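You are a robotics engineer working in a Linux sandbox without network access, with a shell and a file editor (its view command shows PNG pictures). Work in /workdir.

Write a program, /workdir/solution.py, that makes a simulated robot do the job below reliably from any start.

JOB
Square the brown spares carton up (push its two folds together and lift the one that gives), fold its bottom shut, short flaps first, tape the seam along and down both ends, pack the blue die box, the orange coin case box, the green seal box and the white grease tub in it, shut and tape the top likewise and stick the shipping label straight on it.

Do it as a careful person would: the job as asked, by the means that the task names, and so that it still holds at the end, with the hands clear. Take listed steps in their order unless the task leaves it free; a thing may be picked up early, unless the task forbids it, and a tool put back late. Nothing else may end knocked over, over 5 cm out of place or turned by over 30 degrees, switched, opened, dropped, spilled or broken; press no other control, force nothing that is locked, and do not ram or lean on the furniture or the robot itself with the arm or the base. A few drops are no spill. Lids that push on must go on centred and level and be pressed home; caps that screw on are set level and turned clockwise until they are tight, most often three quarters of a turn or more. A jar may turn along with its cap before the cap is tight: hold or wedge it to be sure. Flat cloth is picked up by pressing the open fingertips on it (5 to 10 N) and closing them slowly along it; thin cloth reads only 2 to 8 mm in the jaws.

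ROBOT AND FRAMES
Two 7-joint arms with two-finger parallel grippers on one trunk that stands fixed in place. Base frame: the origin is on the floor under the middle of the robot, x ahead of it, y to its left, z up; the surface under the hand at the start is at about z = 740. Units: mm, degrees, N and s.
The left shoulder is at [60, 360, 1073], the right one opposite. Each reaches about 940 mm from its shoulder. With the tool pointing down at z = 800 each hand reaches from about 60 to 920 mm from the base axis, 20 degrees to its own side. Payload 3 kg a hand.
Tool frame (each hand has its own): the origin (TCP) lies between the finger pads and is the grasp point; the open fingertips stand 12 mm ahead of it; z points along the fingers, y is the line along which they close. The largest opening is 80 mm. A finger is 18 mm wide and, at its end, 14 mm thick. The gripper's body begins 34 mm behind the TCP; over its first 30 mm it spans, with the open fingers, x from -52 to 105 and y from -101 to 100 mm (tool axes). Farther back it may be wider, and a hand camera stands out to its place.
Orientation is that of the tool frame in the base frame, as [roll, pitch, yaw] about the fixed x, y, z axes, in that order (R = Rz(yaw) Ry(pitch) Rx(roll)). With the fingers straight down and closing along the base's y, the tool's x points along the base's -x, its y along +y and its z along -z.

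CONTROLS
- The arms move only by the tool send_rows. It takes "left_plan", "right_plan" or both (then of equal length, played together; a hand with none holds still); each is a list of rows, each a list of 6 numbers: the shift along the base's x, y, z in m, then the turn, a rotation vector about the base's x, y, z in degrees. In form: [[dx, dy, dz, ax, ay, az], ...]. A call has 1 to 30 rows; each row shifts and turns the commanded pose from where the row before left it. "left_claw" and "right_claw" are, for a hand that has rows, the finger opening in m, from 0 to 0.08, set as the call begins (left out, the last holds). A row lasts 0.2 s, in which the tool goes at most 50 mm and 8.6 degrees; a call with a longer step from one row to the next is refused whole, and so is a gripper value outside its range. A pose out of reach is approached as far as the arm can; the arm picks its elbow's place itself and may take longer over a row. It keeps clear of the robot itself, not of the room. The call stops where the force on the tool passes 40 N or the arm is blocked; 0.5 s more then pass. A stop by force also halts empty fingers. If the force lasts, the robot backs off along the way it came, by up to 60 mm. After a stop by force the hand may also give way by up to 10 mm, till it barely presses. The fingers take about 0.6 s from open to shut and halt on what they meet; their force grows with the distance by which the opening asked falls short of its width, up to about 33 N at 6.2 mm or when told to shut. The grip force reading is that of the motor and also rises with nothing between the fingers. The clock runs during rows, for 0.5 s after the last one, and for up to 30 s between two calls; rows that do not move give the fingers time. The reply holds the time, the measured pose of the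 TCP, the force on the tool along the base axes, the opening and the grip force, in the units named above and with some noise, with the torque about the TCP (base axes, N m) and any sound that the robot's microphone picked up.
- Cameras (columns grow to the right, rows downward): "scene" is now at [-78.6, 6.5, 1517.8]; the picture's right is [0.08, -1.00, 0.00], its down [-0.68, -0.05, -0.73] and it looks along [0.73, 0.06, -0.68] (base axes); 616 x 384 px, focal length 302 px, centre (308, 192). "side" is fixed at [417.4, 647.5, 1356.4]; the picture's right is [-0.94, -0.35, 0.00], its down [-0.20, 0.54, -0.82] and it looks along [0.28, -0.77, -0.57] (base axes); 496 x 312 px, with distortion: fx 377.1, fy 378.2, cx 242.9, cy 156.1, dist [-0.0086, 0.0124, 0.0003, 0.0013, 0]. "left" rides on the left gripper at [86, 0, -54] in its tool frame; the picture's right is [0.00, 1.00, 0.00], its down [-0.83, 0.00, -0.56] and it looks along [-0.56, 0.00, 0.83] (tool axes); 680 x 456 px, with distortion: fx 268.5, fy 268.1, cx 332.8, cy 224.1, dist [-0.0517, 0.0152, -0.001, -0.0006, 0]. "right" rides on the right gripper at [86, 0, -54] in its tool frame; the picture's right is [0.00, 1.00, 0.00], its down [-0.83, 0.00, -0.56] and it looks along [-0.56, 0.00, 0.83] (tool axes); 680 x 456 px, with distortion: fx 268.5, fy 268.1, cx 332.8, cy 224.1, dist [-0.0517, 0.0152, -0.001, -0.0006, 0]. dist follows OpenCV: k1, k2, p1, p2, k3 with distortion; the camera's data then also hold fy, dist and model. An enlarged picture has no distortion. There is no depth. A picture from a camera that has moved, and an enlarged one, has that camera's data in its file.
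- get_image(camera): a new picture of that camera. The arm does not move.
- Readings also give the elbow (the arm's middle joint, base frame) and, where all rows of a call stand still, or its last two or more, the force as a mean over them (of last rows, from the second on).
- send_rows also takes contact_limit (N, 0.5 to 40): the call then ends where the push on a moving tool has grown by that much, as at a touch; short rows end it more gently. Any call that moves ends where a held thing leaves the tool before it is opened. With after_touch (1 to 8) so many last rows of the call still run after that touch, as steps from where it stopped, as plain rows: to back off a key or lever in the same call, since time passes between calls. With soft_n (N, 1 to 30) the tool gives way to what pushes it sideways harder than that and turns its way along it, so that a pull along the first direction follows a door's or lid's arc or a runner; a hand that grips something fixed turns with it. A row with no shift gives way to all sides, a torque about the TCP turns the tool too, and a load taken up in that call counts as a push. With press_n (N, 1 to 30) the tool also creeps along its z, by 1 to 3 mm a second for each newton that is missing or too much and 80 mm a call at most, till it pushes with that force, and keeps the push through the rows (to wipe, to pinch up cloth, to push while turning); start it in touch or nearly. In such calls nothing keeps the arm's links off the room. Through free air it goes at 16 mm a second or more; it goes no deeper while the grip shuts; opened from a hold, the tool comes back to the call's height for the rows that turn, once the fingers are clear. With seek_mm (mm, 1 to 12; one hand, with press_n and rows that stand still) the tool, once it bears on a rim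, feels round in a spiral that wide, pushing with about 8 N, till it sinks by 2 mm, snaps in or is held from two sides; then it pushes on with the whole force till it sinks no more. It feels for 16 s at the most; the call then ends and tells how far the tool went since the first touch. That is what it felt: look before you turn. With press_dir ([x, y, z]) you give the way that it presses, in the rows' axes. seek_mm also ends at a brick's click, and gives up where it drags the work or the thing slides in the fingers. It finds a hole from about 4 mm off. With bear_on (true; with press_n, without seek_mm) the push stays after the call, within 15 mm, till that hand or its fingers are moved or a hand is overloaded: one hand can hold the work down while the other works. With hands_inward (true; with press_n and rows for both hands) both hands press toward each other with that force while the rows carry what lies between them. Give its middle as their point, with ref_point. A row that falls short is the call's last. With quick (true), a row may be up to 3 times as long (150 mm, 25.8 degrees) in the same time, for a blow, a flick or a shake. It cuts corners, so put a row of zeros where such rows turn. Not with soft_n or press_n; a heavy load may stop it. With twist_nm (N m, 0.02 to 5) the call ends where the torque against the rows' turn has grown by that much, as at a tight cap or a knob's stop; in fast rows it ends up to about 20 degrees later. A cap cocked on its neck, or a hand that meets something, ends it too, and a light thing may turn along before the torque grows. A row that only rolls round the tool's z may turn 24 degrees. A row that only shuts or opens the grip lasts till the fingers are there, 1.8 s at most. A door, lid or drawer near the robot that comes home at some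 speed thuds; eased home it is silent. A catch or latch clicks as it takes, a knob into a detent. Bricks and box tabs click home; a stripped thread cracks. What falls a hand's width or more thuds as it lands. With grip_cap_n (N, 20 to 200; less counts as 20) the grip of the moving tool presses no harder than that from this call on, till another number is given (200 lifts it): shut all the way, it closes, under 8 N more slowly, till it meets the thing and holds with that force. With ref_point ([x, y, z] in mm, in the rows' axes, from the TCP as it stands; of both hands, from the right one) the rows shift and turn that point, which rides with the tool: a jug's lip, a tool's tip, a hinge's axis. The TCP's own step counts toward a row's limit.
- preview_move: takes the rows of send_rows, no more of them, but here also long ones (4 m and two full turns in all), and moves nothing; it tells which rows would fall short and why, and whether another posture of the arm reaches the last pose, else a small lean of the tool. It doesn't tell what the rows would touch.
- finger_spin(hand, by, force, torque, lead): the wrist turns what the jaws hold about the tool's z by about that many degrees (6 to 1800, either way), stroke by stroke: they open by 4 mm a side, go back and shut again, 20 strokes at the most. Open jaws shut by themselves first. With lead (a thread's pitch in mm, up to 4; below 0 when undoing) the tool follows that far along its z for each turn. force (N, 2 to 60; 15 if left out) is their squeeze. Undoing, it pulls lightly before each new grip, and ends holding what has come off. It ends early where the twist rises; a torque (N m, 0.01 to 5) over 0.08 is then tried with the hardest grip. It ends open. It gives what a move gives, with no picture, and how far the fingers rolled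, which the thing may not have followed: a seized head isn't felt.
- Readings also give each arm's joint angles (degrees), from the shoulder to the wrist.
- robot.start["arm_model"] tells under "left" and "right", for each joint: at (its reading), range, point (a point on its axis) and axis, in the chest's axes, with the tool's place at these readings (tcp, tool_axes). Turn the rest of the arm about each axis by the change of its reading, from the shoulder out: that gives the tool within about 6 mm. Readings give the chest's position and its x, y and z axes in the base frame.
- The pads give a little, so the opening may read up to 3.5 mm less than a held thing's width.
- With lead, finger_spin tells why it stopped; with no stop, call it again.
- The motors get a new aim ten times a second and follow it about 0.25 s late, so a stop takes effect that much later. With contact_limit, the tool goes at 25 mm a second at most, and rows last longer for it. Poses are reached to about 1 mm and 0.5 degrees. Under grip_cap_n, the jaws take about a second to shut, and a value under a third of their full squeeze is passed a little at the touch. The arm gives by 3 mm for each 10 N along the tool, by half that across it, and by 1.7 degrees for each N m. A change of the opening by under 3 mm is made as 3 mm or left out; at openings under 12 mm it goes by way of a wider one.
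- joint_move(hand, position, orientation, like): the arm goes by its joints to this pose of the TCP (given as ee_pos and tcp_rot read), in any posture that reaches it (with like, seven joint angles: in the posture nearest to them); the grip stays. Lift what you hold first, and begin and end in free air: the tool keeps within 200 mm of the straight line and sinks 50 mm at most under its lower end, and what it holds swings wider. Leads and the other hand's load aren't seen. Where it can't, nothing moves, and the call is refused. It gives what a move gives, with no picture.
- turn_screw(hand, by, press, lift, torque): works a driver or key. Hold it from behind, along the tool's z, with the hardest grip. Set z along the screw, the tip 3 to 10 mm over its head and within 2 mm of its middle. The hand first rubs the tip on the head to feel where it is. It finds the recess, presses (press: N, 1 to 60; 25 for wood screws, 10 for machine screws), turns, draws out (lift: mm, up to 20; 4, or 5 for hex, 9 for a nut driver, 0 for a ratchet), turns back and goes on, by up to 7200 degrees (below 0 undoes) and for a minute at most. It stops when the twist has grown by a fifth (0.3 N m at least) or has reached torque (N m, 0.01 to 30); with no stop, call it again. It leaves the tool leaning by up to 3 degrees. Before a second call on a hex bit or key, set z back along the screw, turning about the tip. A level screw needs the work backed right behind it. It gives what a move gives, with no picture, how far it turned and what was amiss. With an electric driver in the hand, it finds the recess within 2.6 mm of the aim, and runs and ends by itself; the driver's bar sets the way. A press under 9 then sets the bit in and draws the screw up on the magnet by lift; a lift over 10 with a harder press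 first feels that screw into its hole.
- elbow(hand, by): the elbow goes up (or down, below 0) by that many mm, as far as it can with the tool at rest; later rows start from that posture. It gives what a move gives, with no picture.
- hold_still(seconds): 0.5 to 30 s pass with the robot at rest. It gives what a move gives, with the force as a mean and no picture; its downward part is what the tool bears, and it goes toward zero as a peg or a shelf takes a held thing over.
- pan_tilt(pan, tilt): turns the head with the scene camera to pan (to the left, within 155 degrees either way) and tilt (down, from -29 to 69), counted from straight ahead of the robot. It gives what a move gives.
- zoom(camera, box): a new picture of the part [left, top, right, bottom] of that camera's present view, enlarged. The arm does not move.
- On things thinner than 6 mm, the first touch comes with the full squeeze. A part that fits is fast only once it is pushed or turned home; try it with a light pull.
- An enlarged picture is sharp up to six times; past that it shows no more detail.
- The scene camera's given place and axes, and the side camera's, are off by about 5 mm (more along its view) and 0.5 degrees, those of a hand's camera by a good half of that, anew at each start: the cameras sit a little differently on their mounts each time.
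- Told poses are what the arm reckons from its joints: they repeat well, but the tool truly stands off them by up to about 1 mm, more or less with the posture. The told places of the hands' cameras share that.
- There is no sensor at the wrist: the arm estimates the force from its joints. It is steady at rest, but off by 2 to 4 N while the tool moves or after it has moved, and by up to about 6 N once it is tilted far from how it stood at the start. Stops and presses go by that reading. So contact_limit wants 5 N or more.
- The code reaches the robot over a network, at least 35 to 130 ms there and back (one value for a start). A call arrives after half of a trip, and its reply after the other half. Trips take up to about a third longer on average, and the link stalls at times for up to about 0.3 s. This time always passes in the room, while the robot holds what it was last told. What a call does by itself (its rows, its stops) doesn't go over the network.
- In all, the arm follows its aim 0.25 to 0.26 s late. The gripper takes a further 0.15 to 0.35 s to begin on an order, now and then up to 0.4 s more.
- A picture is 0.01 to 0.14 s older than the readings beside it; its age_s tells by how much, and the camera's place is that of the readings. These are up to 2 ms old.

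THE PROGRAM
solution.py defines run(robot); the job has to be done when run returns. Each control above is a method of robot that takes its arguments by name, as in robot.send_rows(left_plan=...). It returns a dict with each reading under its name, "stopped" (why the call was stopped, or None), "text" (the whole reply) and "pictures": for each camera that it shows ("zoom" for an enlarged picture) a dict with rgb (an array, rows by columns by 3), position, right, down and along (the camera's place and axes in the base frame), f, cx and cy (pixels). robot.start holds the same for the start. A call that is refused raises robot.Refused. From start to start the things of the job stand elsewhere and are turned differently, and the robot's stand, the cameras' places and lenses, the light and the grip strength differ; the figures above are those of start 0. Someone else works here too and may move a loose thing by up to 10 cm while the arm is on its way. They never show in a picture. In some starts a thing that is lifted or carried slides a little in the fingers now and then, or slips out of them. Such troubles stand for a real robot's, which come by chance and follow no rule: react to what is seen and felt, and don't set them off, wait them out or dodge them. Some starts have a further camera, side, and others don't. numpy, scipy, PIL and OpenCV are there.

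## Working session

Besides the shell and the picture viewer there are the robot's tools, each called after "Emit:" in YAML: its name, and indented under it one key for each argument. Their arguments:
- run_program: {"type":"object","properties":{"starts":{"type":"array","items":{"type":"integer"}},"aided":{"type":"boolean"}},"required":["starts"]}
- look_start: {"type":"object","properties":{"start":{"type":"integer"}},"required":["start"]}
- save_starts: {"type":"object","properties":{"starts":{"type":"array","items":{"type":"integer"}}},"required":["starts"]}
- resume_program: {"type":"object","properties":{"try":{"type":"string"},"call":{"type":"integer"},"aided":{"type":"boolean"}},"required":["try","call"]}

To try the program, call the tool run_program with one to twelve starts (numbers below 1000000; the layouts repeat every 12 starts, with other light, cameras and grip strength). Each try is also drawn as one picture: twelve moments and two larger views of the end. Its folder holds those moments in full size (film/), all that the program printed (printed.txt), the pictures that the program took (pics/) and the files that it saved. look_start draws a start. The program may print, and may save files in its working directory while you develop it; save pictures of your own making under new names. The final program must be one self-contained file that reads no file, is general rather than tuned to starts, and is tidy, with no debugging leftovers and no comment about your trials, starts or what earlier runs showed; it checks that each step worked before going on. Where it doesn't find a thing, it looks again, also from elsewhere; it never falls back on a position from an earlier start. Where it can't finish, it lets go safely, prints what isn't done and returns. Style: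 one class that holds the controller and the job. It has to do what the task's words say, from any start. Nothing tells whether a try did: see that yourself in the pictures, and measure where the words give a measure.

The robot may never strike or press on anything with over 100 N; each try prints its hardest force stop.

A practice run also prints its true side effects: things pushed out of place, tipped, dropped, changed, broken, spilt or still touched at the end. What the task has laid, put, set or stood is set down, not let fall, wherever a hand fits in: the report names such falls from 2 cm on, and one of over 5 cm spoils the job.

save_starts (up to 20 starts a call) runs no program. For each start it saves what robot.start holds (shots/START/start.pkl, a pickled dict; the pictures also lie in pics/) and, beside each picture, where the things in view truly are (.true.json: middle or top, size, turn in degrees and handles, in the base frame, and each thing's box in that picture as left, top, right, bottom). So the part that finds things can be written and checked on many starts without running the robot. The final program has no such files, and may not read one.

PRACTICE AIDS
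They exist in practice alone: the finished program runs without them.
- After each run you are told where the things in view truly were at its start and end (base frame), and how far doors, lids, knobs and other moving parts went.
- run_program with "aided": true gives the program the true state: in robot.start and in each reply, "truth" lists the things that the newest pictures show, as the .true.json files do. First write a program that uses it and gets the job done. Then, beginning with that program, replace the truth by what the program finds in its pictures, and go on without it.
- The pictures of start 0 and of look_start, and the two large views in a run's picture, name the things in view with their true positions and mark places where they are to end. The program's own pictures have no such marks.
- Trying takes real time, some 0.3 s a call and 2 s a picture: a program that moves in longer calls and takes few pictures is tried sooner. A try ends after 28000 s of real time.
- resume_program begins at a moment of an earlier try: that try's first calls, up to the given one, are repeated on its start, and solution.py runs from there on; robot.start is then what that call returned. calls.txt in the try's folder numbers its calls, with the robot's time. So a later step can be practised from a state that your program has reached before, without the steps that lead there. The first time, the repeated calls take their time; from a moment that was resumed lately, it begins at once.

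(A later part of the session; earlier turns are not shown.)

```bash
cd /workdir; cat runs/068_start0/log.txt | cut -c1-160
```

```text
  flat [ 730.5 -160.4] -104.7 err [-0.5  0.6] 0.3
  label [819.8 262.7 815. ] -5.3 err [-0.3  0.9  0. ] -0.3
  see blue [617.3 131.1] -73  g 0.99 err [-0.7  0.1] 0 
  see orange [623.4  31.5] -41  g 0.99 err [-0.6 -0.5] -0 
  see green [723.9 100.3] -22  g 0.99 err [-0.1  0.3] 1 
  see red [643.5 223. ] 6  g 0.94 err [-1.5 -0. ]  
  see green [723.2 100.9] -22  g 1.00 err [-0.8  0.9] 1 
#21 22s lower l[635 481 758] w44 
  see green [634.4 479.9] -104  g 0.99 err [-1.6 -0.1] -0 
on end?
#30 44s lower l[639 497 796] w44 
  see green [638.9 499.8] -13 (45.0, 25.0, 75.0) g 0.67 0.68 0.94 err [-1.1  0.8] 1 tilt 90
#37 54s swing l[639 500 890] w80 
#38 55s hover l[639 500 884] w80 
#40 57s swing l[609 560 970] w80 
  see green [639.6 499.1] -13 (45.0, 25.0, 75.0) g 0.68 0.61 0.96 err [-0.4  0.1] 1 tilt 90
#42 60s swing l[640 499 884] w80 
#43 61s pick l[640 500 841] w53 
#44 63s pick l[640 499 799] w53 
#45 65s pick l[640 499 799] w24 
#46 66s rise l[640 499 829] w24 
#47 70s swing l[635 480 828] w24 
#48 73s lower l[634 480 789] w24 
#49 75s lower l[634 480 789] w39 
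#50 77s shift_goods l[634 480 890] w39 
#52 80s swing l[604 540 970] w80 
  see green [636.4 490.6] 76 (75.0, 25.0, 45.0) g 0.57 0.95 0.73 err [-1.6 -0.4] 0 tilt 90
True
  see blue [616.8 131.5] -73  g 1.00 err [-1.2  0.5] 0 
   !! 61 ['stopped in row 3 (left hand): the held thing left the tool; the commanded pose is now the measured one']
#61 93s rise l[616 132 822] w40 
  see blue [622.3 133.2] -72  g 0.98 0.66 0.77 err [-0.7  0.2] 0 
on end?
#72 116s lower l[628 116 796] w50 
  see blue [636.5  99.8] -68 (50.0, 40.0, 70.0) g 0.68 0.61 0.79 err [ 3.5 -1.2] -8 tilt 90
#79 128s swing l[636 100 890] w80 
#80 129s hover l[636 100 879] w80 
#82 133s swing l[607 160 970] w80 
  see blue [632.8 101.1] 19 (50.0, 40.0, 70.0) g 0.82 0.61 0.95 err [-0.2  0.1] 79 tilt 90
#84 135s swing l[633 101 890] F[0 2 4] w80 
#85 136s hover l[633 101 879] w80 
#87 138s swing l[603 161 969] w80 
  see blue [633.  102.1] 19 (50.0, 40.0, 70.0) g 0.72 0.60 0.95 err [0.  1.1] 79 tilt 90
#89 140s swing l[632 102 879] w80 
#90 142s pick l[633 102 836] w68 
#91 144s pick l[633 102 794] w68 
#92 146s pick l[633 102 794] w40 
#93 147s rise l[632 103 851] w40 
#94 150s swing l[635 380 852] w40 
#95 154s lower l[635 380 789] w40 
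#96 156s lower l[635 380 789] w54 
#97 157s shift_goods l[634 380 890] w54 
#99 159s swing l[604 440 970] w80 
  see blue [631.8 380.9] -14 (70.0, 40.0, 50.0) g 0.73 0.99 0.81 err [-2.2  0.9] -0 tilt 90
True
```

```bash
cd /workdir; ls; ls v2; wc -l v2/*.py; cat v2/go; cat v2/mk; ls -d runs/* 2>/dev/null | tail -5
```

```text
dev
pics
runs
shots
solution.py
start0
v2
a_head.py
a_shapes.py
b_ctrl.py
c_eyes.py
d_carton.py
e_tape.py
f_goods.py
g_label.py
go
mk
rect.py
truth.py
x1.py
x10.py
x11.py
x12.py
x2.py
x3.py
x4.py
x5.py
x6.py
x7.py
x8.py
x9.py
xx.py
    93 v2/a_head.py
   170 v2/a_shapes.py
   165 v2/b_ctrl.py
   191 v2/c_eyes.py
   218 v2/d_carton.py
   187 v2/e_tape.py
   316 v2/f_goods.py
   208 v2/g_label.py
    13 v2/rect.py
    97 v2/truth.py
    10 v2/x1.py
    13 v2/x10.py
    25 v2/x11.py
    18 v2/x12.py
    31 v2/x2.py
    19 v2/x3.py
    31 v2/x4.py
    10 v2/x5.py
    12 v2/x6.py
    19 v2/x7.py
     3 v2/x8.py
    19 v2/x9.py
     2 v2/xx.py
  1870 total
#!/usr/bin/env python3
# go [first last [rundir]] [q]
import sys,glob,base64,pickle,subprocess
a=sys.argv[1:]; loud='q' not in a; a=[x for x in a if x!='q']; first,last=(int(a[0]),int(a[1])) if a else (0,99); st=None
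if first:
    f=glob.glob(f'/workdir/runs/{a[2]}*/**/cp{first}.pkl',recursive=True)[0]; b=open(f,'rb').read(); st=base64.b64encode(b).decode(); print(f,'call',pickle.loads(b)['n'])
open('/workdir/v2/xx.py','w').write(f'def run(robot):\n    work(robot,{first},{last},{st!r},{loud})\n')
subprocess.run(['/workdir/v2/mk','xx.py'])
#!/bin/sh
cd /workdir/v2; cat a_*.py b_*.py $(ls c_*.py 2>/dev/null) d_*.py $(ls e_*.py f_*.py g_*.py 2>/dev/null) truth.py "$@" > ../solution.py; python3 -m pyflakes ../solution.py 2>/dev/null; python3 -c "import ast;ast.parse(open('../solution.py').read())"
runs/064_start12
runs/065_start12
runs/066_start16
runs/067_start12
runs/068_start0
```

```bash
cd /workdir/v2; cat a_head.py a_shapes.py b_ctrl.py
```

```text
"""Squares a flat carton, shuts and tapes its bottom, packs it, shuts and tapes its top and labels it.

Lengths are in mm and angles in degrees, in the robot's base frame. A pose is (point, rotation matrix).
"""
import itertools
from types import SimpleNamespace

import cv2
import numpy as np
from scipy.ndimage import map_coordinates
from scipy.optimize import minimize
from scipy.spatial.transform import Rotation

X, Y, Z = np.eye(3)
HANDS = {'left': 1, 'right': -1}
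SHOULDERS = {hand: np.array([60.0, 360.0 * side, 1073.0]) for hand, side in HANDS.items()}
POSTURE = [5, -12, -3, 132, 0, 61, 0]
DOWN = np.diag([-1.0, 1.0, -1.0])
TABLE = 740.0

LENGTH, WIDTH, HEIGHT, FLAP, BOARD = 220.0, 150.0, 101.0, 75.0, 3.4
RIM_INVERTED, RIM_UPRIGHT, FLOOR = TABLE + 177.0, TABLE + 103.0, TABLE + 3.4
WORK_INSET, WORK_Y, WORK_YAW = 98.0, -110.0, -14.0

GUN_GRIP, GUN_HEIGHT, GUN_ON_CAMERA, HANDLE_WIDTH = 58.0, TABLE + 29, 18.0, 22.0
ROLLER, ROLLER_RADIUS = np.array([GUN_GRIP - 235, -33.0, 0.0]), 12.0
TAB = 50.0
LABEL_LENGTH, LABEL_WIDTH, LABEL_HEIGHT, LABEL_FOLD, LABEL_ASIDE = 114.0, 76.0, TABLE + 75, 19.0, 35.0

GOODS = {'blue': (70.0, 50.0, 40.0), 'orange': (65.0, 50.0, 35.0), 'green': (75.0, 45.0, 25.0), 'red': (48.0, 48.0, 38.0)}
NAMES = {'blue': 'die box', 'orange': 'coin case box', 'green': 'seal box', 'red': 'grease tub'}
LYING = 52.0
PARKING, PARKING_FROM = {'green': 560, 'red': 480, 'blue': 400, 'orange': 320}, 320
# In packing order: jaws on the long side, the hand's tilt, the place to the left of the seam, how far from the
# middle and how far below the top it is gripped, and what it lies on. All stay clear of the short flaps' sweep.
PACKING = {'blue': (True, 25, -45, 0, 4, None), 'orange': (False, 18, 22, 20, 2, None),
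           'green': (False, 15, 26, 24, 8, 'orange'), 'red': (False, 15, -44, 0, 20, 'blue')}


def vec(*values):
    return np.array(values, float)


def unit(v):
    return v / np.linalg.norm(v)


def sin(angle):
    return np.sin(np.radians(angle))


def cos(angle):
    return np.cos(np.radians(angle))


def heading(angle):
    return vec(cos(angle), sin(angle), 0)


def bearing(v):
    return np.degrees(np.arctan2(v[1], v[0]))


def wrap(angle, period=360):
    return (angle + period / 2) % period - period / 2


def at_height(point, z):
    return vec(point[0], point[1], z)


def turn(axis, angle):
    return Rotation.from_rotvec(unit(axis) * angle, degrees=True).as_matrix()


def turn_vector(matrix):
    return Rotation.from_matrix(matrix).as_rotvec(degrees=True)


def frame(z, x):
    """The tool's rotation with its fingers along z and its camera towards x."""
    z = unit(z)
    x = unit(x - z * (x @ z))
    return np.column_stack([x, np.cross(z, x), z])


def tilted(camera, tilt, roll=0):
    """Fingers down, tilted towards the camera's side, which faces the heading camera, and rolled sideways."""
    return frame(heading(camera) * sin(tilt) - Z * cos(tilt), heading(camera)) @ turn(X, roll)


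def span(first, last, step):
    return np.linspace(first, last, int(np.ceil(abs(last - first) / step)) + 1)


def ramp(value, no, yes):
    """Evidence from -1, where value reaches no, to 1, where it reaches yes."""
    return np.clip(2 * (value - no) / (yes - no) - 1, -1, 1)


def block(xs, ys, zs):
    return np.array([(x, y, z) for x in xs for y in ys for z in zs], float)


def drum(x, y, radius, zs):
    return np.array([(x + radius * cos(a), y + radius * sin(a), z) for a in range(0, 360, 15) for z in zs])


def placed(parts, x, y, yaw):
    """A shape (a list of convex parts, each an array of corners) stood on the table."""
    rotation = turn(Z, yaw)
    return [part @ rotation.T + (x, y, TABLE) for part in parts]


def project(view, points):
    local = (points - view.origin) @ view.axes
    return local[..., :2] / np.maximum(local[..., 2:], 5) * view.focal + view.centre


def back_project(view, pixel, z):
    ray = view.axes @ np.append((pixel - view.centre) / view.focal, 1)
    return view.origin + ray * (z - view.origin[2]) / min(ray[2], -1e-3)


def silhouette(view, parts):
    mask = np.zeros(view.light.shape, np.uint8)
    for part in parts:
        cv2.fillConvexPoly(mask, cv2.convexHull(np.round(project(view, part) * 16).astype(np.int32)), 1, shift=4)
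    return mask


def sample(view, image, points):
    """The image's values at the points, and NaN where the view doesn't show them."""
    columns, rows = np.moveaxis(np.round(project(view, points)).astype(int), -1, 0)
    height, width = image.shape
    inside = (0 <= rows) & (rows < height) & (0 <= columns) & (columns < width)
    rows, columns = rows.clip(0, height - 1), columns.clip(0, width - 1)
    return np.where(inside & view.open[rows, columns], image[rows, columns], np.nan)


def evidence(view, *materials):
    """How much each pixel looks like one of the materials: -1 to 1, and 0 where the fingers hide the room."""
    red, blue, light = view.red, view.blue, view.light
    tests = {
        'table': lambda: [ramp(np.hypot(red, blue), 0.2, 0.1), ramp(light, 0.6, 0.4), ramp(light, -1.0, -0.7)],
        'card': lambda: [ramp(red - blue, 0.18, 0.42), ramp(red, 0.03, 0.15), ramp(blue, -0.03, -0.15), ramp(red, 0.75, 0.6)],
        'tape': lambda: [ramp(blue, -0.45, -0.62), ramp(red, 0.25, 0.35), ramp(red, 0.75, 0.6)],
        'white': lambda: [ramp(light, 0.35, 0.65), ramp(red - blue, 0.35, 0.2)],
        'blue': lambda: [ramp(blue, 0.14, 0.3), ramp(red, 0.02, -0.1)],
        'green': lambda: [ramp(red, -0.1, -0.24), ramp(blue - 0.4 * np.maximum(red, -1.2), -0.03, -0.09)],
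        'orange': lambda: [ramp(red + 0.25 * np.maximum(blue, -1), 0.29, 0.37), ramp(blue + 0.22 * red, 0, -0.06)],
        'red': lambda: [ramp(red, 0.45, 0.8), ramp(blue, -0.5, -0.3)],
    }
    return np.max([np.min(tests[material](), axis=0) for material in materials], axis=0) * view.open


def filled(image, convex=False):
    """The evidence with its creases and holes closed over; if convex, each patch is filled to its hull."""
    image = cv2.morphologyEx(image, cv2.MORPH_CLOSE, np.ones((5, 5), np.uint8))
    patches = np.zeros(image.shape, np.uint8)
    for outline in cv2.findContours((image > 0).astype(np.uint8), cv2.RETR_EXTERNAL, cv2.CHAIN_APPROX_SIMPLE)[0]:
        cv2.fillPoly(patches, [cv2.convexHull(outline) if convex else outline], 1)
    image[cv2.erode(patches, np.ones((3, 3), np.uint8)) > 0] = 1
    return image


def covered(views, maps, parts):
    """The sum of the maps inside the silhouettes of the parts."""
    return sum(float(image[silhouette(view, parts).view(bool)].sum()) for view, image in zip(views, maps))


def fit(views, maps, shape, start, steps):
    """Varies the arguments of shape till its silhouettes cover the most evidence.

    Returns them, and a grade up to 1 that tells how well the inside differs from the surroundings.
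    """
    soft = [cv2.GaussianBlur(image, (0, 0), 1.2) for image in maps]
    best = vec(*start)
    for scale in (1, 0.25):
        simplex = np.vstack([best, best + np.diag(steps) * scale])
        best = minimize(lambda values: -covered(views, soft, shape(*values)), best, method='Nelder-Mead',
                        options={'initial_simplex': simplex, 'xatol': 0.15, 'fatol': np.inf, 'maxfev': 400}).x
    inside, around, hidden = [], [], 0
    for view, image in zip(views, maps):
        mask = silhouette(view, shape(*best))
        near, far = (cv2.dilate(mask, np.ones((size, size), np.uint8)) for size in (5, 11))
        inside += list(image[(mask > 0) & view.open])
        around += list(image[(far > near) & view.open])
        hidden += np.count_nonzero(mask[~view.open])
    seen = min(len(inside), len(around)) > 60 and hidden < 0.6 * len(inside)
    grade = (np.mean(inside) - np.mean(around)) / 2 if seen else 0
    return best, grade


def blobs(view, image, z, least):
    """The middles of the patches of evidence that would cover at least so many mm2 at height z, largest first."""
    mask = cv2.morphologyEx((image > 0).astype(np.uint8), cv2.MORPH_CLOSE, np.ones((5, 5), np.uint8))
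    _, _, stats, middles = cv2.connectedComponentsWithStats(mask)
    found = []
    for pixels, middle in zip(stats[1:, cv2.CC_STAT_AREA], middles[1:]):
        point, beside, below = (back_project(view, middle + step, z) for step in ((0, 0), (1, 0), (0, 1)))
        area = pixels * np.linalg.norm(np.cross(beside - point, below - point))
        if area > least and pixels > 25:
            found.append((area, point))
    return [point for _, point in sorted(found, key=lambda patch: -patch[0])]


FLAT = [block((-LENGTH / 2 - 2, LENGTH / 2 + WIDTH + 2), (-HEIGHT / 2 - FLAP, HEIGHT / 2 + FLAP), (2, 9))]
GUN = [block((-60 - GUN_GRIP, 68 - GUN_GRIP), (-9.6, 9.6), (13, 45.2)), drum(131 - GUN_GRIP, 26.5, 36, (58,))]
LID = [drum(0, 0, 24.5, (29, 38))]
TUBS = [[drum(0, 0, 24, (0, 38))], [drum(0, 0, 24, (-19, 19)) @ turn(X, 90) + 24 * Z]]


def label(z):
    return [block((-LABEL_LENGTH / 2, LABEL_LENGTH / 2), (-LABEL_WIDTH / 2, LABEL_WIDTH / 2), (z - TABLE,))]


def tube(lean):
    """The opened carton, lying on a long wall."""
    corners = block((-LENGTH / 2 - BOARD, LENGTH / 2 + BOARD), (-HEIGHT / 2 - FLAP, HEIGHT / 2 + FLAP), (0, WIDTH + 2 * BOARD))
    return [corners + corners[:, 2:] * vec(sin(lean), 0, cos(lean) - 1)]


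def standing(rim, short, left, right, shear=0):
    """The standing carton, out of square by shear, with its short, left and right flaps leaning in by these angles."""
    length, width, rim = LENGTH / 2 + BOARD, WIDTH / 2 + BOARD, rim - TABLE
    parts = [block((-length, length), (-width, width), (0, rim))]
    for side, angle in ((1, left), (-1, right)):
        flap = block((2 - LENGTH / 2, LENGTH / 2 - 2), (0, BOARD), (0, FLAP)) @ turn(X, angle).T
        parts.append((flap + (0, WIDTH / 2, rim)) * (1, side, 1))
        flap = block((0, BOARD), (2 - WIDTH / 2, WIDTH / 2 - 2), (0, FLAP)) @ turn(Y, -short).T
        parts.append((flap + (LENGTH / 2, 0, rim - BOARD)) * (side, 1, 1))
    return [part + part[:, 1:2] * vec(sin(shear), cos(shear) - 1, 0) for part in parts]


def box(size):
    length, width, height = size
    return [block((-length / 2, length / 2), (-width / 2, width / 2), (0, height))]


def cloud(xs, ys, zs):
    """Points about 10 mm apart that fill a block."""
    return block(*(span(*limits, 10) for limits in (xs, ys, zs)))


HAND = np.vstack([cloud((-24, 24), (-101, 101), (-94, -34)), cloud((-52, 52), (-45, 45), (-200, -50)),
                  cloud((24, 106), (-22, 22), (-76, -36))])


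def fingers(opening):
    """Points that fill both fingers, in the tool's axes."""
    points = cloud((-9, 9), (opening / 2, opening / 2 + 14), (-34, 12))
    points[:, 1] += np.interp(points[:, 2], [-34, -8], [12, 0])
    return np.vstack([points, points * (1, -1, 1)])


def hits(points, things, margin):
    """Whether any of the points lies within margin of one of the things that stand on the table."""
    for thing in things:
        local = (points - thing.point) @ turn(Z, thing.yaw)
        if (np.abs(local) < np.multiply(thing.size, (0.5, 0.5, 1)) + margin).all(axis=1).any():
            return True
    return False


class CartonJob:
    """The controller of both arms, the eyes and the steps of the job."""

    def __init__(self, robot):
        self.robot = robot
        self.state = robot.start
        self.aim = {hand: self.pose(hand) for hand in HANDS}
        self.heard, self.taped = '', set()
        self.edge = None
        self.mid, self.yaw, self.flaps, self.views = None, None, [], []
        self.gun_near, self.gun_place = vec(760, -560, GUN_HEIGHT), None
        self.gun_shift, self.gun_droop = np.zeros(3), 0.0
        self.goods, self.label, self.overview = {}, None, None
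        self.carton_block, self.packed_height = None, {}
        self.load, self.dropped = None, False
        self.mount = dict.fromkeys(HANDS, np.zeros(3))
        self.table_tone = dict.fromkeys(HANDS, vec(0, -0.14, 4.45))

    # ------------------------------------------------------------------ control

    def call(self, name, **arguments):
        reply = getattr(self.robot, name)(**arguments)
        if 'left_ee_pos' in reply:
            self.state = reply
        self.heard += ' '.join(line for line in reply['text'].split('\n') if line.startswith('heard'))
        self.dropped = self.dropped or 'held thing left' in reply['text']
        return reply

    def pose(self, hand):
        rotation = Rotation.from_euler('xyz', self.state[hand + '_tcp_rot'], degrees=True)
        return vec(*self.state[hand + '_ee_pos']), rotation.as_matrix()

    def force(self, hand):
        return vec(*self.state[hand + '_ft_force'])

    def opening(self, hand):
        return self.state[hand + '_grip_width']

    def move(self, paths, step=45, spin=8, claws=None, rest=0, **options):
        """Takes each hand through its waypoints (point, rotation[, mm a row]); None keeps a value.

        Returns False if the motion ended early; a stop leaves both hands commanded to where they are.
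        """
        rows = {hand: [] for hand in paths}
        poses = {hand: [self.aim[hand]] for hand in paths}
        for index in range(max(map(len, paths.values()))):
            legs, count = {}, 1
            for hand, path in paths.items():
                point, rotation, *pace = path[min(index, len(path) - 1)]
                p, r = poses[hand][-1]
                shift = np.zeros(3) if point is None else point - p
                twist = np.zeros(3) if rotation is None else turn_vector(rotation @ r.T)
                legs[hand] = shift, twist
                need = max(np.linalg.norm(shift) / (pace[0] if pace else step), np.linalg.norm(twist) / spin)
                count = max(count, int(np.ceil(need - 1e-6)))
            for hand, (shift, twist) in legs.items():
                delta = Rotation.from_rotvec(twist / count, degrees=True).as_matrix()
                for _ in range(count):
                    p, r = poses[hand][-1]
                    poses[hand].append((p + shift / count, delta @ r))
                    rows[hand].append([*map(float, shift / count / 1000), *map(float, twist / count)])
        for hand in paths:
            rows[hand] += [[0.0] * 6] * rest
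            poses[hand] += poses[hand][-1:] * rest
        total = len(rows[hand])
        size = int(np.ceil(total / np.ceil(total / 30)))
        idle = {hand: self.pose(hand) for hand in HANDS if hand not in paths}
        jaws = {hand + '_claw': float(width) / 1000 for hand, width in (claws or {}).items()}
        for first in range(0, total, size):
            plans = {hand + '_plan': rows[hand][first:first + size] for hand in paths}
            reply = self.call('send_rows', **plans, **jaws, **options)
            jaws = {}
            if reply['stopped'] or 'out of reach' in reply['text']:
                self.settle(*paths)
                self.aim.update(idle if reply['stopped'] else {})
                return False
            for hand in paths:
                self.aim[hand] = poses[hand][min(first + size, total)]
        return True

    def settle(self, *hands):
        """Takes the measured poses for the commanded ones."""
        for hand in hands:
            self.aim[hand] = self.pose(hand)

    def go(self, hand, *path, claw=None, **options):
        return self.move({hand: list(path)}, claws=None if claw is None else {hand: claw}, **options)

    def shift(self, hand, offset, **options):
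        return self.go(hand, (self.aim[hand][0] + offset, None), **options)

    def grip(self, hand, width, **options):
        self.go(hand, (None, None), claw=width, rest=3, **options)
        return self.opening(hand)

    def draw_back(self, hand):
        """Takes a hand that has met something away from the carton and up."""
        outward = unit(at_height(self.pose(hand)[0] - self.mid, 0))
        self.shift(hand, 15 * (outward + Z), step=5)
        self.shift(hand, 100 * Z, step=20)

    def need(self, condition, complaint):
        if not condition:
            raise RuntimeError(complaint)

    def camera_heading(self, hand):
        """Where the camera's side faces, counted on past a full turn as the last joint is."""
        point, rotation = self.aim[hand]
        rough = 180 + bearing(point - SHOULDERS[hand]) + HANDS[hand] * self.state[hand + '_joint angles'][6]
        return rough + wrap(bearing(rotation[:, 0]) - rough)

    def swing(self, hand, point, camera, tilt=0, roll=0, **options):
        """Takes a hand that points roughly down to point, turning it the way round that its wrist allows."""
        start, rotation = self.aim[hand]
        first = vec(self.camera_heading(hand), *np.degrees([np.arcsin(rotation[2, 0]), np.arctan2(-rotation[2, 1], -rotation[2, 2])]))
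        change = vec(camera, tilt, roll) - first
        path = []
        for share in np.linspace(0, 1, 2 + int(abs(change[0]) / 24))[1:]:
            angles, place = first + change * share, start + (point - start) * share
            while share < 1 and self.stretch(hand, place, *angles) > 708:
                place = place + 6 * unit(SHOULDERS[hand] - place) * (1, 1, 0)
            path.append((place, tilted(*angles)))
        return self.go(hand, *path, rest=2, **options)

    @staticmethod
    def stretch(hand, point, camera, tilt, roll=0):
        """The distance from the shoulder to the wrist in this pose."""
        axis = tilted(camera, tilt, roll)[:, 2]
        flange = point - 207 * axis - SHOULDERS[hand]
        return np.linalg.norm(flange - 88 * unit(flange - axis * (flange @ axis)))

    def reaches(self, hand, point, camera, tilt, roll=0, stretch=708):
        """Whether the arm can hold this pose, with its last joint and its stretch within their limits."""
        flange = point - 207 * tilted(camera, tilt, roll)[:, 2] - SHOULDERS[hand]
        last_joint = HANDS[hand] * (camera - 180 - bearing(flange))
        return -195 < last_joint < 114 and self.stretch(hand, point, camera, tilt, roll) < stretch

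    def home(self, *hands, claw=None, then=None):
        """Raises the hands and draws them aside, fingers down and elbows up; then takes them to these points."""
        places = {hand: vec(520, WORK_Y + 380 * HANDS[hand], TABLE + 340) for hand in hands}
        claws = None if claw is None else dict.fromkeys(hands, claw)
        upright = all(np.abs(turn_vector(self.aim[hand][1] @ DOWN.T)).max() < 30 for hand in hands)
        paths = {hand: [(at_height(self.aim[hand][0], max(self.aim[hand][0][2], TABLE + 300)), None)] for hand in hands}
        if not (upright and then):
            self.move({hand: paths[hand] + [(places[hand], DOWN)] for hand in hands}, claws=claws)
            for hand in hands:
                joints = self.state[hand + '_joint angles']
                if np.abs(np.subtract(joints, POSTURE)).max() > 60:
                    self.call('joint_move', hand=hand, position=list(places[hand]), orientation=[180, 0, 180], like=POSTURE)
            self.settle(*hands)
            paths = {hand: [] for hand in hands}
        if then:
            self.move({hand: paths[hand] + [(at_height(then[hand], max(then[hand][2], TABLE + 300)), DOWN), (then[hand], None)]
                       for hand in hands}, claws=claws, rest=2)

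    @property
    def along(self):
        return heading(self.yaw)

    @property
    def across(self):
        return heading(self.yaw + 90)
```

```bash
cd /workdir/v2; cat c_eyes.py
```

```text
    # ------------------------------------------------------------------ eyes

    def look(self, hand):
        """A picture of a hand's camera: its place, and its colours as logarithms relative to the table's."""
        picture = self.call('get_image', camera=hand)['pictures'][hand]
        axes = np.column_stack([picture['right'], picture['down'], picture['along']])
        focal, centre = vec(picture['f'], picture.get('fy', picture['f'])), vec(picture['cx'], picture['cy'])
        lens = np.array([[focal[0], 0, centre[0]], [0, focal[1], centre[1]], [0, 0, 1]])
        rgb = cv2.undistort(np.asarray(picture['rgb'], np.float32), lens, vec(*picture.get('dist', [0] * 5)))
        logs = np.log(cv2.GaussianBlur(rgb, (0, 0), 0.7) + 6)
        tones = logs[..., 0] - logs[..., 1], logs[..., 2] - logs[..., 1], logs.mean(axis=2)
        view = SimpleNamespace(origin=picture['position'] + axes @ self.mount[hand], axes=axes, focal=focal,
                               centre=centre, rgb=rgb, light=tones[2], hand=self.pose(hand))
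        point, rotation = view.hand
        gap = self.opening(hand) / 2
        finger = np.vstack([block((-11, 11), (gap - 1, gap + 16), (12,)), block((-13, 13), (gap + 2, gap + 28), (-34,))])
        parts = [finger, finger * (1, -1, 1), block((-22, 22), (-100, 100), (-33, -40))]
        view.open = silhouette(view, [part @ rotation.T + point for part in parts]) == 0
        grid = block(range(600, 950, 8), range(-650, 450, 8), (TABLE,))
        values = np.column_stack([sample(view, tone, grid) for tone in tones])
        grey = values[np.abs(values[:, :2] - self.table_tone[hand][:2]).max(axis=1) < 0.16]
        if len(grey) > 300:
            self.table_tone[hand] = np.median(grey, axis=0)
        view.red, view.blue, view.light = (tone - np.float32(base) for tone, base in zip(tones, self.table_tone[hand]))
        return view

    def calibrate(self, hand, view):
        """Finds how the camera sits on its mount, from the outlines of the black pads of the open fingers."""
        point, rotation = view.hand
        slopes = [cv2.Sobel(cv2.GaussianBlur(view.light, (0, 0), 1), -1, *order) / 8 for order in ((1, 0), (0, 1))]
        outline = np.array([(9, 0.5, 9.2), (9, 9.8, 9.2), (9, 9.8, -5.8), (-9, 9.8, -5.8), (-9, 1, -5.8)])
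        outline[:, 1] += self.opening(hand) / 2
        expected, found, reach = [], [], 40
        for side in (1, -1):
            corners = project(view, outline * (1, side, 1) @ rotation.T + point)
            votes = 0
            for first, last in zip(corners, corners[1:]):
                outward = side * unit(last - first)[::-1] * (1, -1)
                contrast = np.clip(slopes[0] * outward[0] + slopes[1] * outward[1], -0.12, 0.12).astype(np.float32)
                for pixel in np.linspace(first, last, 14)[1:-1]:
                    votes = votes + cv2.getRectSubPix(contrast, (2 * reach + 1,) * 2, tuple(map(float, pixel)))
            peak = np.unravel_index(np.argmax(cv2.GaussianBlur(votes, (0, 0), 0.8)), votes.shape)
            expected.append(corners.mean(axis=0) - view.centre)
            found.append(expected[-1] + peak[::-1] - reach)
        depth = (rotation @ outline.mean(axis=0) + point - view.origin) @ view.axes[:, 2]
        true_depth = depth * (expected[0] - expected[1])[0] / (found[0] - found[1])[0]
        aside = (np.mean(expected, axis=0) * depth - np.mean(found, axis=0) * true_depth) / view.focal
        offset = vec(*aside, depth - true_depth)
        if abs((found[0] - found[1])[1]) > 6 or np.abs(offset).max() > 15:
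            return None
        self.mount[hand] = offset
        return offset

    @staticmethod
    def edge_in(view):
        """Where the table's front edge passes the work place, or None."""
        xs, ys = np.arange(440, 700.0), np.arange(WORK_Y - 500, WORK_Y + 200, 10.0)
        grid = block(xs, ys, (TABLE,)).reshape(len(xs), len(ys), 3)
        table = cv2.blur(np.nan_to_num(sample(view, evidence(view, 'table'), grid)), (1, 15))
        step = table[16:] - table[:-16]

        def strength(row, slope):
            rows = np.clip(row + np.round(slope * (ys - WORK_Y)).astype(int), 0, len(step) - 1)
            return step[rows, range(len(ys))].mean()

        best, row = max((strength(row, slope), row) for row in range(len(step)) for slope in np.linspace(-0.1, 0.1, 21))
        return xs[row + 8] if best > 0.6 else None

    @staticmethod
    def search(views, seeds, materials, shape, yaws, least, within, scatter=0):
        """Fits the shape to the materials, on a patch of the material seeds: (grade, x, y, yaw), grade 0 if none."""
        maps = [filled(np.maximum(filled(evidence(view, seeds), seeds in GOODS), evidence(view, *materials))) * view.open
                for view in views]
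        middles = [part.mean(axis=0) for part in shape]
        offsets = block((0, -scatter, scatter), (0, -scatter, scatter), (0,)) if scatter else [np.zeros(3)]
        points = [point for point in blobs(views[0], evidence(views[0], seeds), TABLE + middles[0][2], least) if within(point)]
        results = [(0, 0, 0, 0)]
        for point in points[:3]:
            starts = [(*(point + offset - turn(Z, yaw) @ middle)[:2], yaw) for yaw in yaws for middle in middles for offset in offsets]
            start = max(starts, key=lambda start: covered(views, maps, placed(shape, *start)))
            values, grade = fit(views, maps, lambda *place: placed(shape, *place), start, (8, 8, 8))
            if covered(views, [evidence(view, seeds) > 0 for view in views], placed(shape, *values)) > 40:
                results.append((grade, *values))
        return max(results)

    def find(self, what, hand, spots, finder):
        """Looks down from each of the spots in turn (None: from where the hand is) till finder has a result."""
        for spot in spots:
            if spot is not None:
                self.swing(hand, spot, 180, claw=80)
            result = finder(self.look(hand))
            if result is not None:
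                return result
        raise RuntimeError(f'cannot find the {what}')

    def survey(self):
        """Calibrates the hands' cameras and finds the table's edge, the label, the carton and the goods."""
        spots = {hand: [vec(650 + dx, WORK_Y + 280 * side + dy, TABLE + 320 + dz)
                        for dx, dy, dz in ((0, 0, 0), (60, -90 * side, -20), (-50, 70 * side, 30), (70, 90 * side, -40))]
                 for hand, side in HANDS.items()}
        self.move({hand: [(at_height(self.aim[hand][0], TABLE + 320), None), (spots[hand][0], DOWN)] for hand in HANDS},
                  claws=dict.fromkeys(HANDS, 80), rest=2)
        for hand in HANDS:
            spots[hand][0] = None
            self.find('pads of the fingers', hand, spots[hand], lambda view: self.calibrate(hand, view))
        self.edge = self.find('edge of the table', 'right', spots['right'], self.edge_in)
        self.see_flat(spots['right'])
        self.carton_block = 75, (376, 252, 12)
        self.overview = self.look('left')
        self.label = self.find('label', 'left', spots['left'], self.label_in)
        for colour in GOODS:
            self.see_goods(colour, spots['left'])

    def on_table(self, point):
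        return self.edge - 10 < point[0] < self.edge + 420

    def see_flat(self, spots):
        def finder(view):
            grade, *place = self.search([view], 'card', ['card'], FLAT, range(-150, -29, 10), 20000, self.on_table)
            return place if grade > 0.85 else None

        x, y, self.yaw = self.find('flat carton', 'right', spots, finder)
        self.mid = vec(x, y, TABLE)

    def label_in(self, view):
        """The point on the label's middle line where its stiff end begins, and the way that it points."""
        grade, x, y, yaw = self.search([view], 'white', ['white'], label(LABEL_HEIGHT), range(-60, 61, 15), 3000,
                                       lambda point: self.on_table(point) and -200 < point[1] < 450)
        way = heading(wrap(yaw, 180))
        return (vec(x, y, LABEL_HEIGHT) - LABEL_FOLD * way, way) if grade > 0.8 else None

    def watch(self, height):
        """Takes both hands to either side of the carton, above height, and returns their views."""
        self.home(*HANDS, claw=80, then={hand: at_height(self.mid + vec(-20, 185 * side, 0), height + 85)
                                         for hand, side in HANDS.items()})
        self.views = [self.look(hand) for hand in HANDS]
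        return self.views

    def see_carton(self, views, shape, extras=(), steps=()):
        """Fits shape(*extras) to the card in the views; on success moves mid and yaw and returns the extras."""
        maps = [filled(evidence(view, 'card', 'tape')) * view.open for view in views]
        for dx, dy, turned in ((0, 0, 0), (0, 70, 25), (0, -70, -25), (70, 0, -25), (-70, 0, 25), (0, 0, 60), (0, 0, -60)):
            start = self.mid[0] + dx, self.mid[1] + dy, self.yaw + turned, *extras
            values, grade = fit(views, maps, lambda x, y, yaw, *more: placed(shape(*more), x, y, yaw), start, (12, 12, 5, *steps))
            self.last = grade
            if grade > 0.8:
                self.mid, self.yaw = vec(*values[:2], TABLE), self.yaw + wrap(values[2] - self.yaw, 180)
                return list(values[3:])
        return None

    def see_standing(self, rim, short=0, long=0):
        """Measures the standing carton and returns the angles of its long flaps; it must be as expected."""
        for lift in (0, 70):
            views = self.watch(rim + FLAP * cos(short if abs(long) > 45 else 0) + lift)
            if long == 90:
                angles = self.see_carton(views, lambda: standing(rim, 90, 90, 90))
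            else:
                angles = self.see_carton(views, lambda *angles: standing(rim, short, *angles), (long, long, 0), (8, 8, 6))
            if angles is not None:
                self.flaps = angles[:2]
                return self.flaps
        raise RuntimeError('the carton does not stand as it should')

    def handle_in_hand(self):
        """How far the gun has pivoted and slid along the fingers, from the width of its handle near and far.

        A handle that shows no edges has come up against the camera.
        """
        view = self.look('right')
        point, rotation = view.hand
        slope = np.gradient(cv2.GaussianBlur(view.rgb[..., 0] - view.rgb[..., 1], (0, 0), 1), axis=1)
        rows, edges = np.linspace(10, 280, 46), []
        for side in (1, -1):
            sharpness = np.sqrt(np.maximum(side * slope, 0))
            ends = view.centre[0] - side * vec(135, 75)
            for reach, step in ((95, 1.5), (2, 0.2)):
                options = ends + block(span(-reach, reach, step), span(-reach, reach, step) * 0.6, (0,))[:, :2]
                columns = np.linspace(*options.T, len(rows)).T
                scores = map_coordinates(sharpness, [np.broadcast_to(rows, columns.shape), columns], order=1).mean(axis=1)
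                ends = options[np.argmax(scores)]
            if scores.max() < 1.2:
                self.gun_droop = GUN_ON_CAMERA
                return
            edges.append(ends)
        rays = [view.axes @ np.append((vec(column, row) - view.centre) / view.focal, 1)
                for column, row in zip(np.mean(edges, axis=0), rows[[0, -1]])]
        depths = HANDLE_WIDTH * view.focal[0] / (edges[1] - edges[0])
        x, _, z = ((view.origin + rays * depths[:, None] - point) @ rotation).T
        line = np.polyfit(x, z, 1)
        self.gun_droop, self.gun_shift[2] = -np.degrees(np.arctan(line[0])), line[1] + 13.5
```

```bash
cd /workdir/v2; cat d_carton.py
```

```text
    # ------------------------------------------------------------------ squaring

    def drag_flat(self):
        """Slides the flat carton under two fingertips to where both hands can work on it."""
        target = vec(self.edge + WORK_INSET, WORK_Y - 10, TABLE)

        def over(share, turned, height):
            yaw = self.yaw + (-90 - self.yaw) * turned
            point = self.mid + (target - self.mid) * share + 100 * heading(yaw) + height * Z
            return point, turn(Z, yaw + 90) @ DOWN

        self.go('right', over(0, 0, 70), (*over(0, 0, 30), 20), (*over(0, 0, 20), 4), claw=80, rest=1)
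        self.go('right', over(0.7, 0.3, 20), over(1, 1, 20), step=12, spin=3, rest=1)
        self.shift('right', 200 * Z)
        self.mid, self.yaw = target, -90

    def open_flat(self):
        """Pushes the folds together, lifts the right one and leans the tube over so that it stays square."""
        mid, u, v = self.mid, self.along, self.across
        hinge = mid + u * LENGTH / 2 + BOARD * Z
        upright = turn(v, 14) @ turn(Z, self.yaw + 90) @ DOWN

        def lifter(angle, push=0.0, sink=0.0):
            fold = hinge + WIDTH * (u * cos(angle) + Z * sin(angle))
            fold = fold - push * unit(fold - hinge + LENGTH * u) + Z * (np.interp(angle, [90, 130], [2, 5]) - sink)
            return fold - upright @ vec(0, -40, 12), upright

        def stop(angle, push):
            lean = np.interp(angle, [15, 60], [2.5, 27])
            rotation = turn(v, -lean) @ turn(Z, self.yaw) @ DOWN
            give = max(0.0, 75 * (cos(77) / sin(77) - cos(angle) / sin(angle)))
            point = mid - u * (LENGTH / 2 - push + give) - rotation @ vec(-9, 0, 9)
            return at_height(point, TABLE + 0.8 + 12 * cos(lean) + 8 * sin(lean)), rotation

        clear = {'left': stop(2, -10), 'right': lifter(2, -10)}
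        if not self.move({hand: [(p + 120 * Z, r), (p + 40 * Z, r), (p + 16 * Z, r, 12), (p, r, 2.5)]
                          for hand, (p, r) in clear.items()}, claws={'left': 0, 'right': 80}):
            return
        self.move({'left': [stop(2, 8)], 'right': [lifter(2, 8)]}, step=2, rest=1)
        angles = (8, 15, 25, 45, 60, 70, 80, 90, 100)
        pushes = np.interp(angles, [8, 15, 25, 45, 80], [8, 7, 5, 3, 2])
        self.move({'left': [stop(a, push) for a, push in zip(angles, pushes)],
                   'right': [lifter(a, push, np.interp(a, [45, 90], [0, 6])) for a, push in zip(angles, pushes)]},
                  step=6, spin=3)
        point = self.aim['left'][0]
        self.go('left', (point - 30 * u + 5 * Z, None, 10), (point - 190 * u + 170 * Z - 60 * v, None))
        self.go('right', *[(*lifter(a, 0, np.interp(a, [100, 130], [6, 4])), 12 if a < 127 else 3)
                           for a in (110, 118, 126, 133)], rest=18)
        self.go('right', *[(*lifter(a), 14) for a in range(125, 70, -10)], (lifter(75)[0] + 30 * u + 60 * Z, None))

    # ------------------------------------------------------------------ turning the carton

    def carry_between_hands(self, poses, outward, apart=25):
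        """Shuts both hands on the carton at the first poses, follows the others, sets it down and lets go."""
        def near(hand, gap, height=0):
            point, rotation = poses[hand][0]
            return point + gap * outward[hand][0] + height * Z, rotation

        self.move({hand: [near(hand, apart + 25, 170), near(hand, apart + 5, 20), (*near(hand, apart), 15)]
                   for hand in HANDS}, claws=dict.fromkeys(HANDS, 44))
        self.move({hand: [near(hand, 0)] for hand in HANDS}, step=4, rest=1)
        self.move({hand: poses[hand][1:] for hand in HANDS}, step=15, spin=6, rest=1)
        paths = {}
        for hand in HANDS:
            point, out = self.aim[hand][0], outward[hand][1]
            paths[hand] = [(point + 12 * out, None, 4), (point + 55 * out + 30 * Z, None, 25),
                           (point + 80 * out + 220 * Z, None)]
        self.move(paths)

    def stand_up(self):
        """Turns the lying tube by a quarter so that the flaps that faced the robot are on top."""
        u, v = self.along, self.across
        half_height, half_depth = WIDTH / 2 + BOARD, HEIGHT / 2 + FLAP
        centre = self.mid + half_height * Z
        target = vec(self.edge + WORK_INSET + 10, WORK_Y, TABLE)
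        poses, outward = {}, {}
        for hand, side in HANDS.items():
            out = -side * u
            rotation = frame(-out * cos(15) + v * sin(15), -v)
            point = self.mid + 110 * Z + out * (LENGTH / 2 + BOARD - 5) - rotation @ vec(8, 0, 12)
            poses[hand], outward[hand] = [(point, rotation)], (out, out)
            for angle in (0, 10, 20, 30, 45, 60, 70, 80, 90):
                swing = turn(-u, angle)
                middle = at_height(centre + (target - centre) * angle / 90,
                                   TABLE + half_height * cos(angle) + half_depth * sin(angle) + 12)
                poses[hand].append((middle + swing @ (point - centre), swing @ rotation))
            poses[hand].append((poses[hand][-1][0] - 13 * Z, None, 3))
        self.carry_between_hands(poses, outward)
        self.mid = target

    def swing_round(self):
        """Pinches the near long flap and turns the carton on the table till its seam points at the robot."""
        target = vec(self.edge + WORK_INSET, WORK_Y, TABLE)
        rotation = frame(-Z, self.along)
        pinch = at_height(self.mid - self.across * (WIDTH + BOARD) / 2, RIM_INVERTED + FLAP - 14)
        self.go('right', (pinch + 70 * Z, rotation), (pinch, None, 15), claw=50)
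        self.grip('right', 0, grip_cap_n=200)
        path = []
        for share in np.linspace(0, 1, 7)[1:]:
            swing = turn(Z, (WORK_YAW - self.yaw) * share)
            path.append((self.mid + (target - self.mid) * share + swing @ (pinch - self.mid), swing @ rotation))
        self.go('right', *path, step=14, spin=6, rest=1)
        self.grip('right', 40)
        self.shift('right', 70 * Z)
        self.mid, self.yaw = target, WORK_YAW

    def turn_over(self):
        """Lifts the carton by its long walls and turns it end over end onto its taped bottom."""
        top, grip_height = RIM_INVERTED + BOARD, TABLE + 112
        centre = at_height(self.mid, (TABLE + top) / 2)
        target = vec(self.edge + WORK_INSET, WORK_Y, centre[2])
        poses, outward = {}, {}
        for hand, side in HANDS.items():
            out = side * self.across
            touch = at_height(self.mid, grip_height) + out * (WIDTH / 2 + BOARD - 5)

            def held(angle, lift):
                dip = np.interp(angle, [0, 90, 180], [8, 0, -18])
                rotation = frame(-out * cos(dip) - Z * sin(dip), -Z)
                point = touch - rotation[:, 2] * 12 + out * 8 * abs(sin(dip))
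                swing = turn(Z, (WORK_YAW - self.yaw) * angle / 180) @ turn(self.across, angle)
                rise = (LENGTH / 2 + BOARD) * sin(angle) + (centre[2] - TABLE) * (abs(cos(angle)) - 1) + lift
                return centre + (target - centre) * angle / 180 + rise * Z + swing @ (point - centre), swing @ rotation

            poses[hand] = [held(0, 0), *[held(angle, 14) for angle in range(0, 181, 15)], (*held(180, -1), 3)]
            outward[hand] = out, side * heading(WORK_YAW + 90)
        self.carry_between_hands(poses, outward)
        self.mid, self.yaw = at_height(target, TABLE), WORK_YAW

    # ------------------------------------------------------------------ flaps

    def on_flap(self, hinge, inward, angle, radius, rotation, corners, gap):
        """The pose in which the nearest of the fingertip's corners (tool axes) touches a flap.

        The flap stands on hinge and leans inward by angle. The tip lies radius from the hinge and gap from the
        flap's inner face: outside the flap if gap is positive.
        """
        up = inward * sin(angle) + Z * cos(angle)
        normal = np.sign(gap) * (Z * sin(angle) - inward * cos(angle))
        corners = np.array(corners, float) @ rotation.T
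        tip = corners.mean(axis=0)
        return hinge + up * radius + normal * (abs(gap) + tip @ normal - (corners @ normal).min()) - tip, rotation

    def fold_short_flaps(self, rim):
        """Bends both short flaps far in with one finger each, so that they spring back to level."""
        def press(hand, angle, back=0.0):
            side = HANDS[hand]
            inward = side * self.along
            tilt, lean = (np.interp(angle, [60, 140], [25, 14]), 0) if hand == 'left' else (np.interp(angle, [30, 110], [-8, 0]), 18)
            rotation = turn(self.along, lean) @ frame(inward * sin(tilt) - Z * cos(tilt), side * self.across)
            hinge = at_height(self.mid - inward * LENGTH / 2, rim - BOARD) + self.across * lean
            finger = np.sign(rotation[:, 1] @ inward)
            corners = [(x, finger * y, 13) for x in (-8, 8) for y in (40, 54)]
            radius = np.interp(angle, [0, 90, 135], [52, 45, 34])
            return self.on_flap(hinge, inward, angle, radius, rotation, corners, BOARD + back)

        ready = {hand: press(hand, 0, 16) for hand in HANDS}
        self.move({hand: [(p + 70 * Z, r), (p, r, 20)] for hand, (p, r) in ready.items()},
                  claws=dict.fromkeys(HANDS, 80))
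        self.move({hand: [press(hand, angle) for angle in span(0, 165, 11)] for hand in HANDS}, step=6, rest=22)
        self.move({hand: [*[(*press(hand, angle), 10) for angle in span(140, 70, 18)],
                          (press(hand, 70)[0] + 110 * Z, None)] for hand in HANDS})

    def on_long_flap(self, hand, rim, angle, tilt, gap, radius=48, ahead=0):
        inward = -HANDS[hand] * self.across
        rotation = frame(inward * sin(tilt) - Z * cos(tilt), -inward * cos(tilt) - Z * sin(tilt))
        hinge = at_height(self.mid - inward * WIDTH / 2 + ahead * self.along, rim)
        return self.on_flap(hinge, inward, angle, radius, rotation, [(-9, 0, 12), (9, 0, 12)], gap)

    def spread_long_flaps(self):
        """Bends both long flaps outward till they stay out of the way of a hand in the carton."""
        def press(hand, angle, back=0.0):
            return self.on_long_flap(hand, RIM_UPRIGHT, angle, 20, -0.1 - back, 54)

        ready = {hand: press(hand, 0, 16) for hand in HANDS}
        self.move({hand: [(p + 70 * Z, r), (p, r, 15)] for hand, (p, r) in ready.items()},
                  claws=dict.fromkeys(HANDS, 60))
        self.move({hand: [press(hand, angle) for angle in span(0, -130, 11)] for hand in HANDS}, step=7, rest=15)
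        self.move({hand: [*[(*press(hand, angle), 12) for angle in span(-115, -60, 18)],
                          (press(hand, -60)[0] + 110 * Z, None)] for hand in HANDS})

    def fold_long_flaps(self, rim):
        """Brings both long flaps down onto the short ones and leaves the left hand holding them; False if they jam."""
        def press(hand, angle, back=0.0):
            tilt = np.interp(angle, [-80, -10], [70, 25])
            return self.on_long_flap(hand, rim, angle, tilt, BOARD + back, ahead=50 if hand == 'right' else 20)

        paths, start = {}, min(*self.flaps, 0)
        for hand, side in HANDS.items():
            point, rotation = press(hand, start, 22)
            aside = point + side * self.across * (50 if start < -20 else 0)
            paths[hand] = [(aside + 90 * Z, rotation), (aside, None, 25), (point, None, 12)]
        self.move(paths, claws=dict.fromkeys(HANDS, 60))
        self.move({hand: [press(hand, angle) for angle in span(start, 0, 10)] for hand in HANDS}, step=6)
        if not self.move({hand: [press(hand, angle) for angle in (10, 20, 30, 40)] for hand in HANDS}, step=4, contact_limit=18):
            self.move({hand: [press(hand, 0, 12)] for hand in HANDS}, step=6)
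            return False
        self.move({hand: [press(hand, angle) for angle in span(50, 92, 11)] for hand in HANDS}, step=6, rest=10)
        self.go('left', *[(*press('left', angle), 10) for angle in (75, 60, 45, 30)],
                (press('left', 30)[0] + 60 * Z + 30 * self.across, None))
        self.hold_seam(rim)
        return True

    def hold_seam(self, rim):
        """Folds the left flap again with one finger of the left hand, whose other finger takes over the right flap."""
        rotation = frame(sin(20) * self.along - cos(20) * Z, -self.along)
        hinge = at_height(self.mid + self.across * WIDTH / 2 - 90 * self.along, rim)

        def press(angle, back=0.0):
            corners = [(x, y, 12) for x in (-9, 9) for y in (25, 39)]
            point, _ = self.on_flap(hinge, -self.across, angle, WIDTH / 2 - 32, rotation, corners, BOARD + back)
            return point - Z * np.interp(angle, [45, 90], [0, 6.5]), rotation

        self.go('left', (press(20, 10)[0] + 70 * Z + 50 * self.across, rotation), (press(20, 10)[0] + 50 * Z, None),
                (*press(20, 10), 12), claw=50)
        self.need(self.go('left', *[press(angle) for angle in span(20, 90, 10)], step=4, rest=1), 'the long flaps do not go down')
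        self.go('right', (self.aim['right'][0] + 12 * Z, None, 6), (self.aim['right'][0] + 90 * Z - 90 * self.across, None))
```

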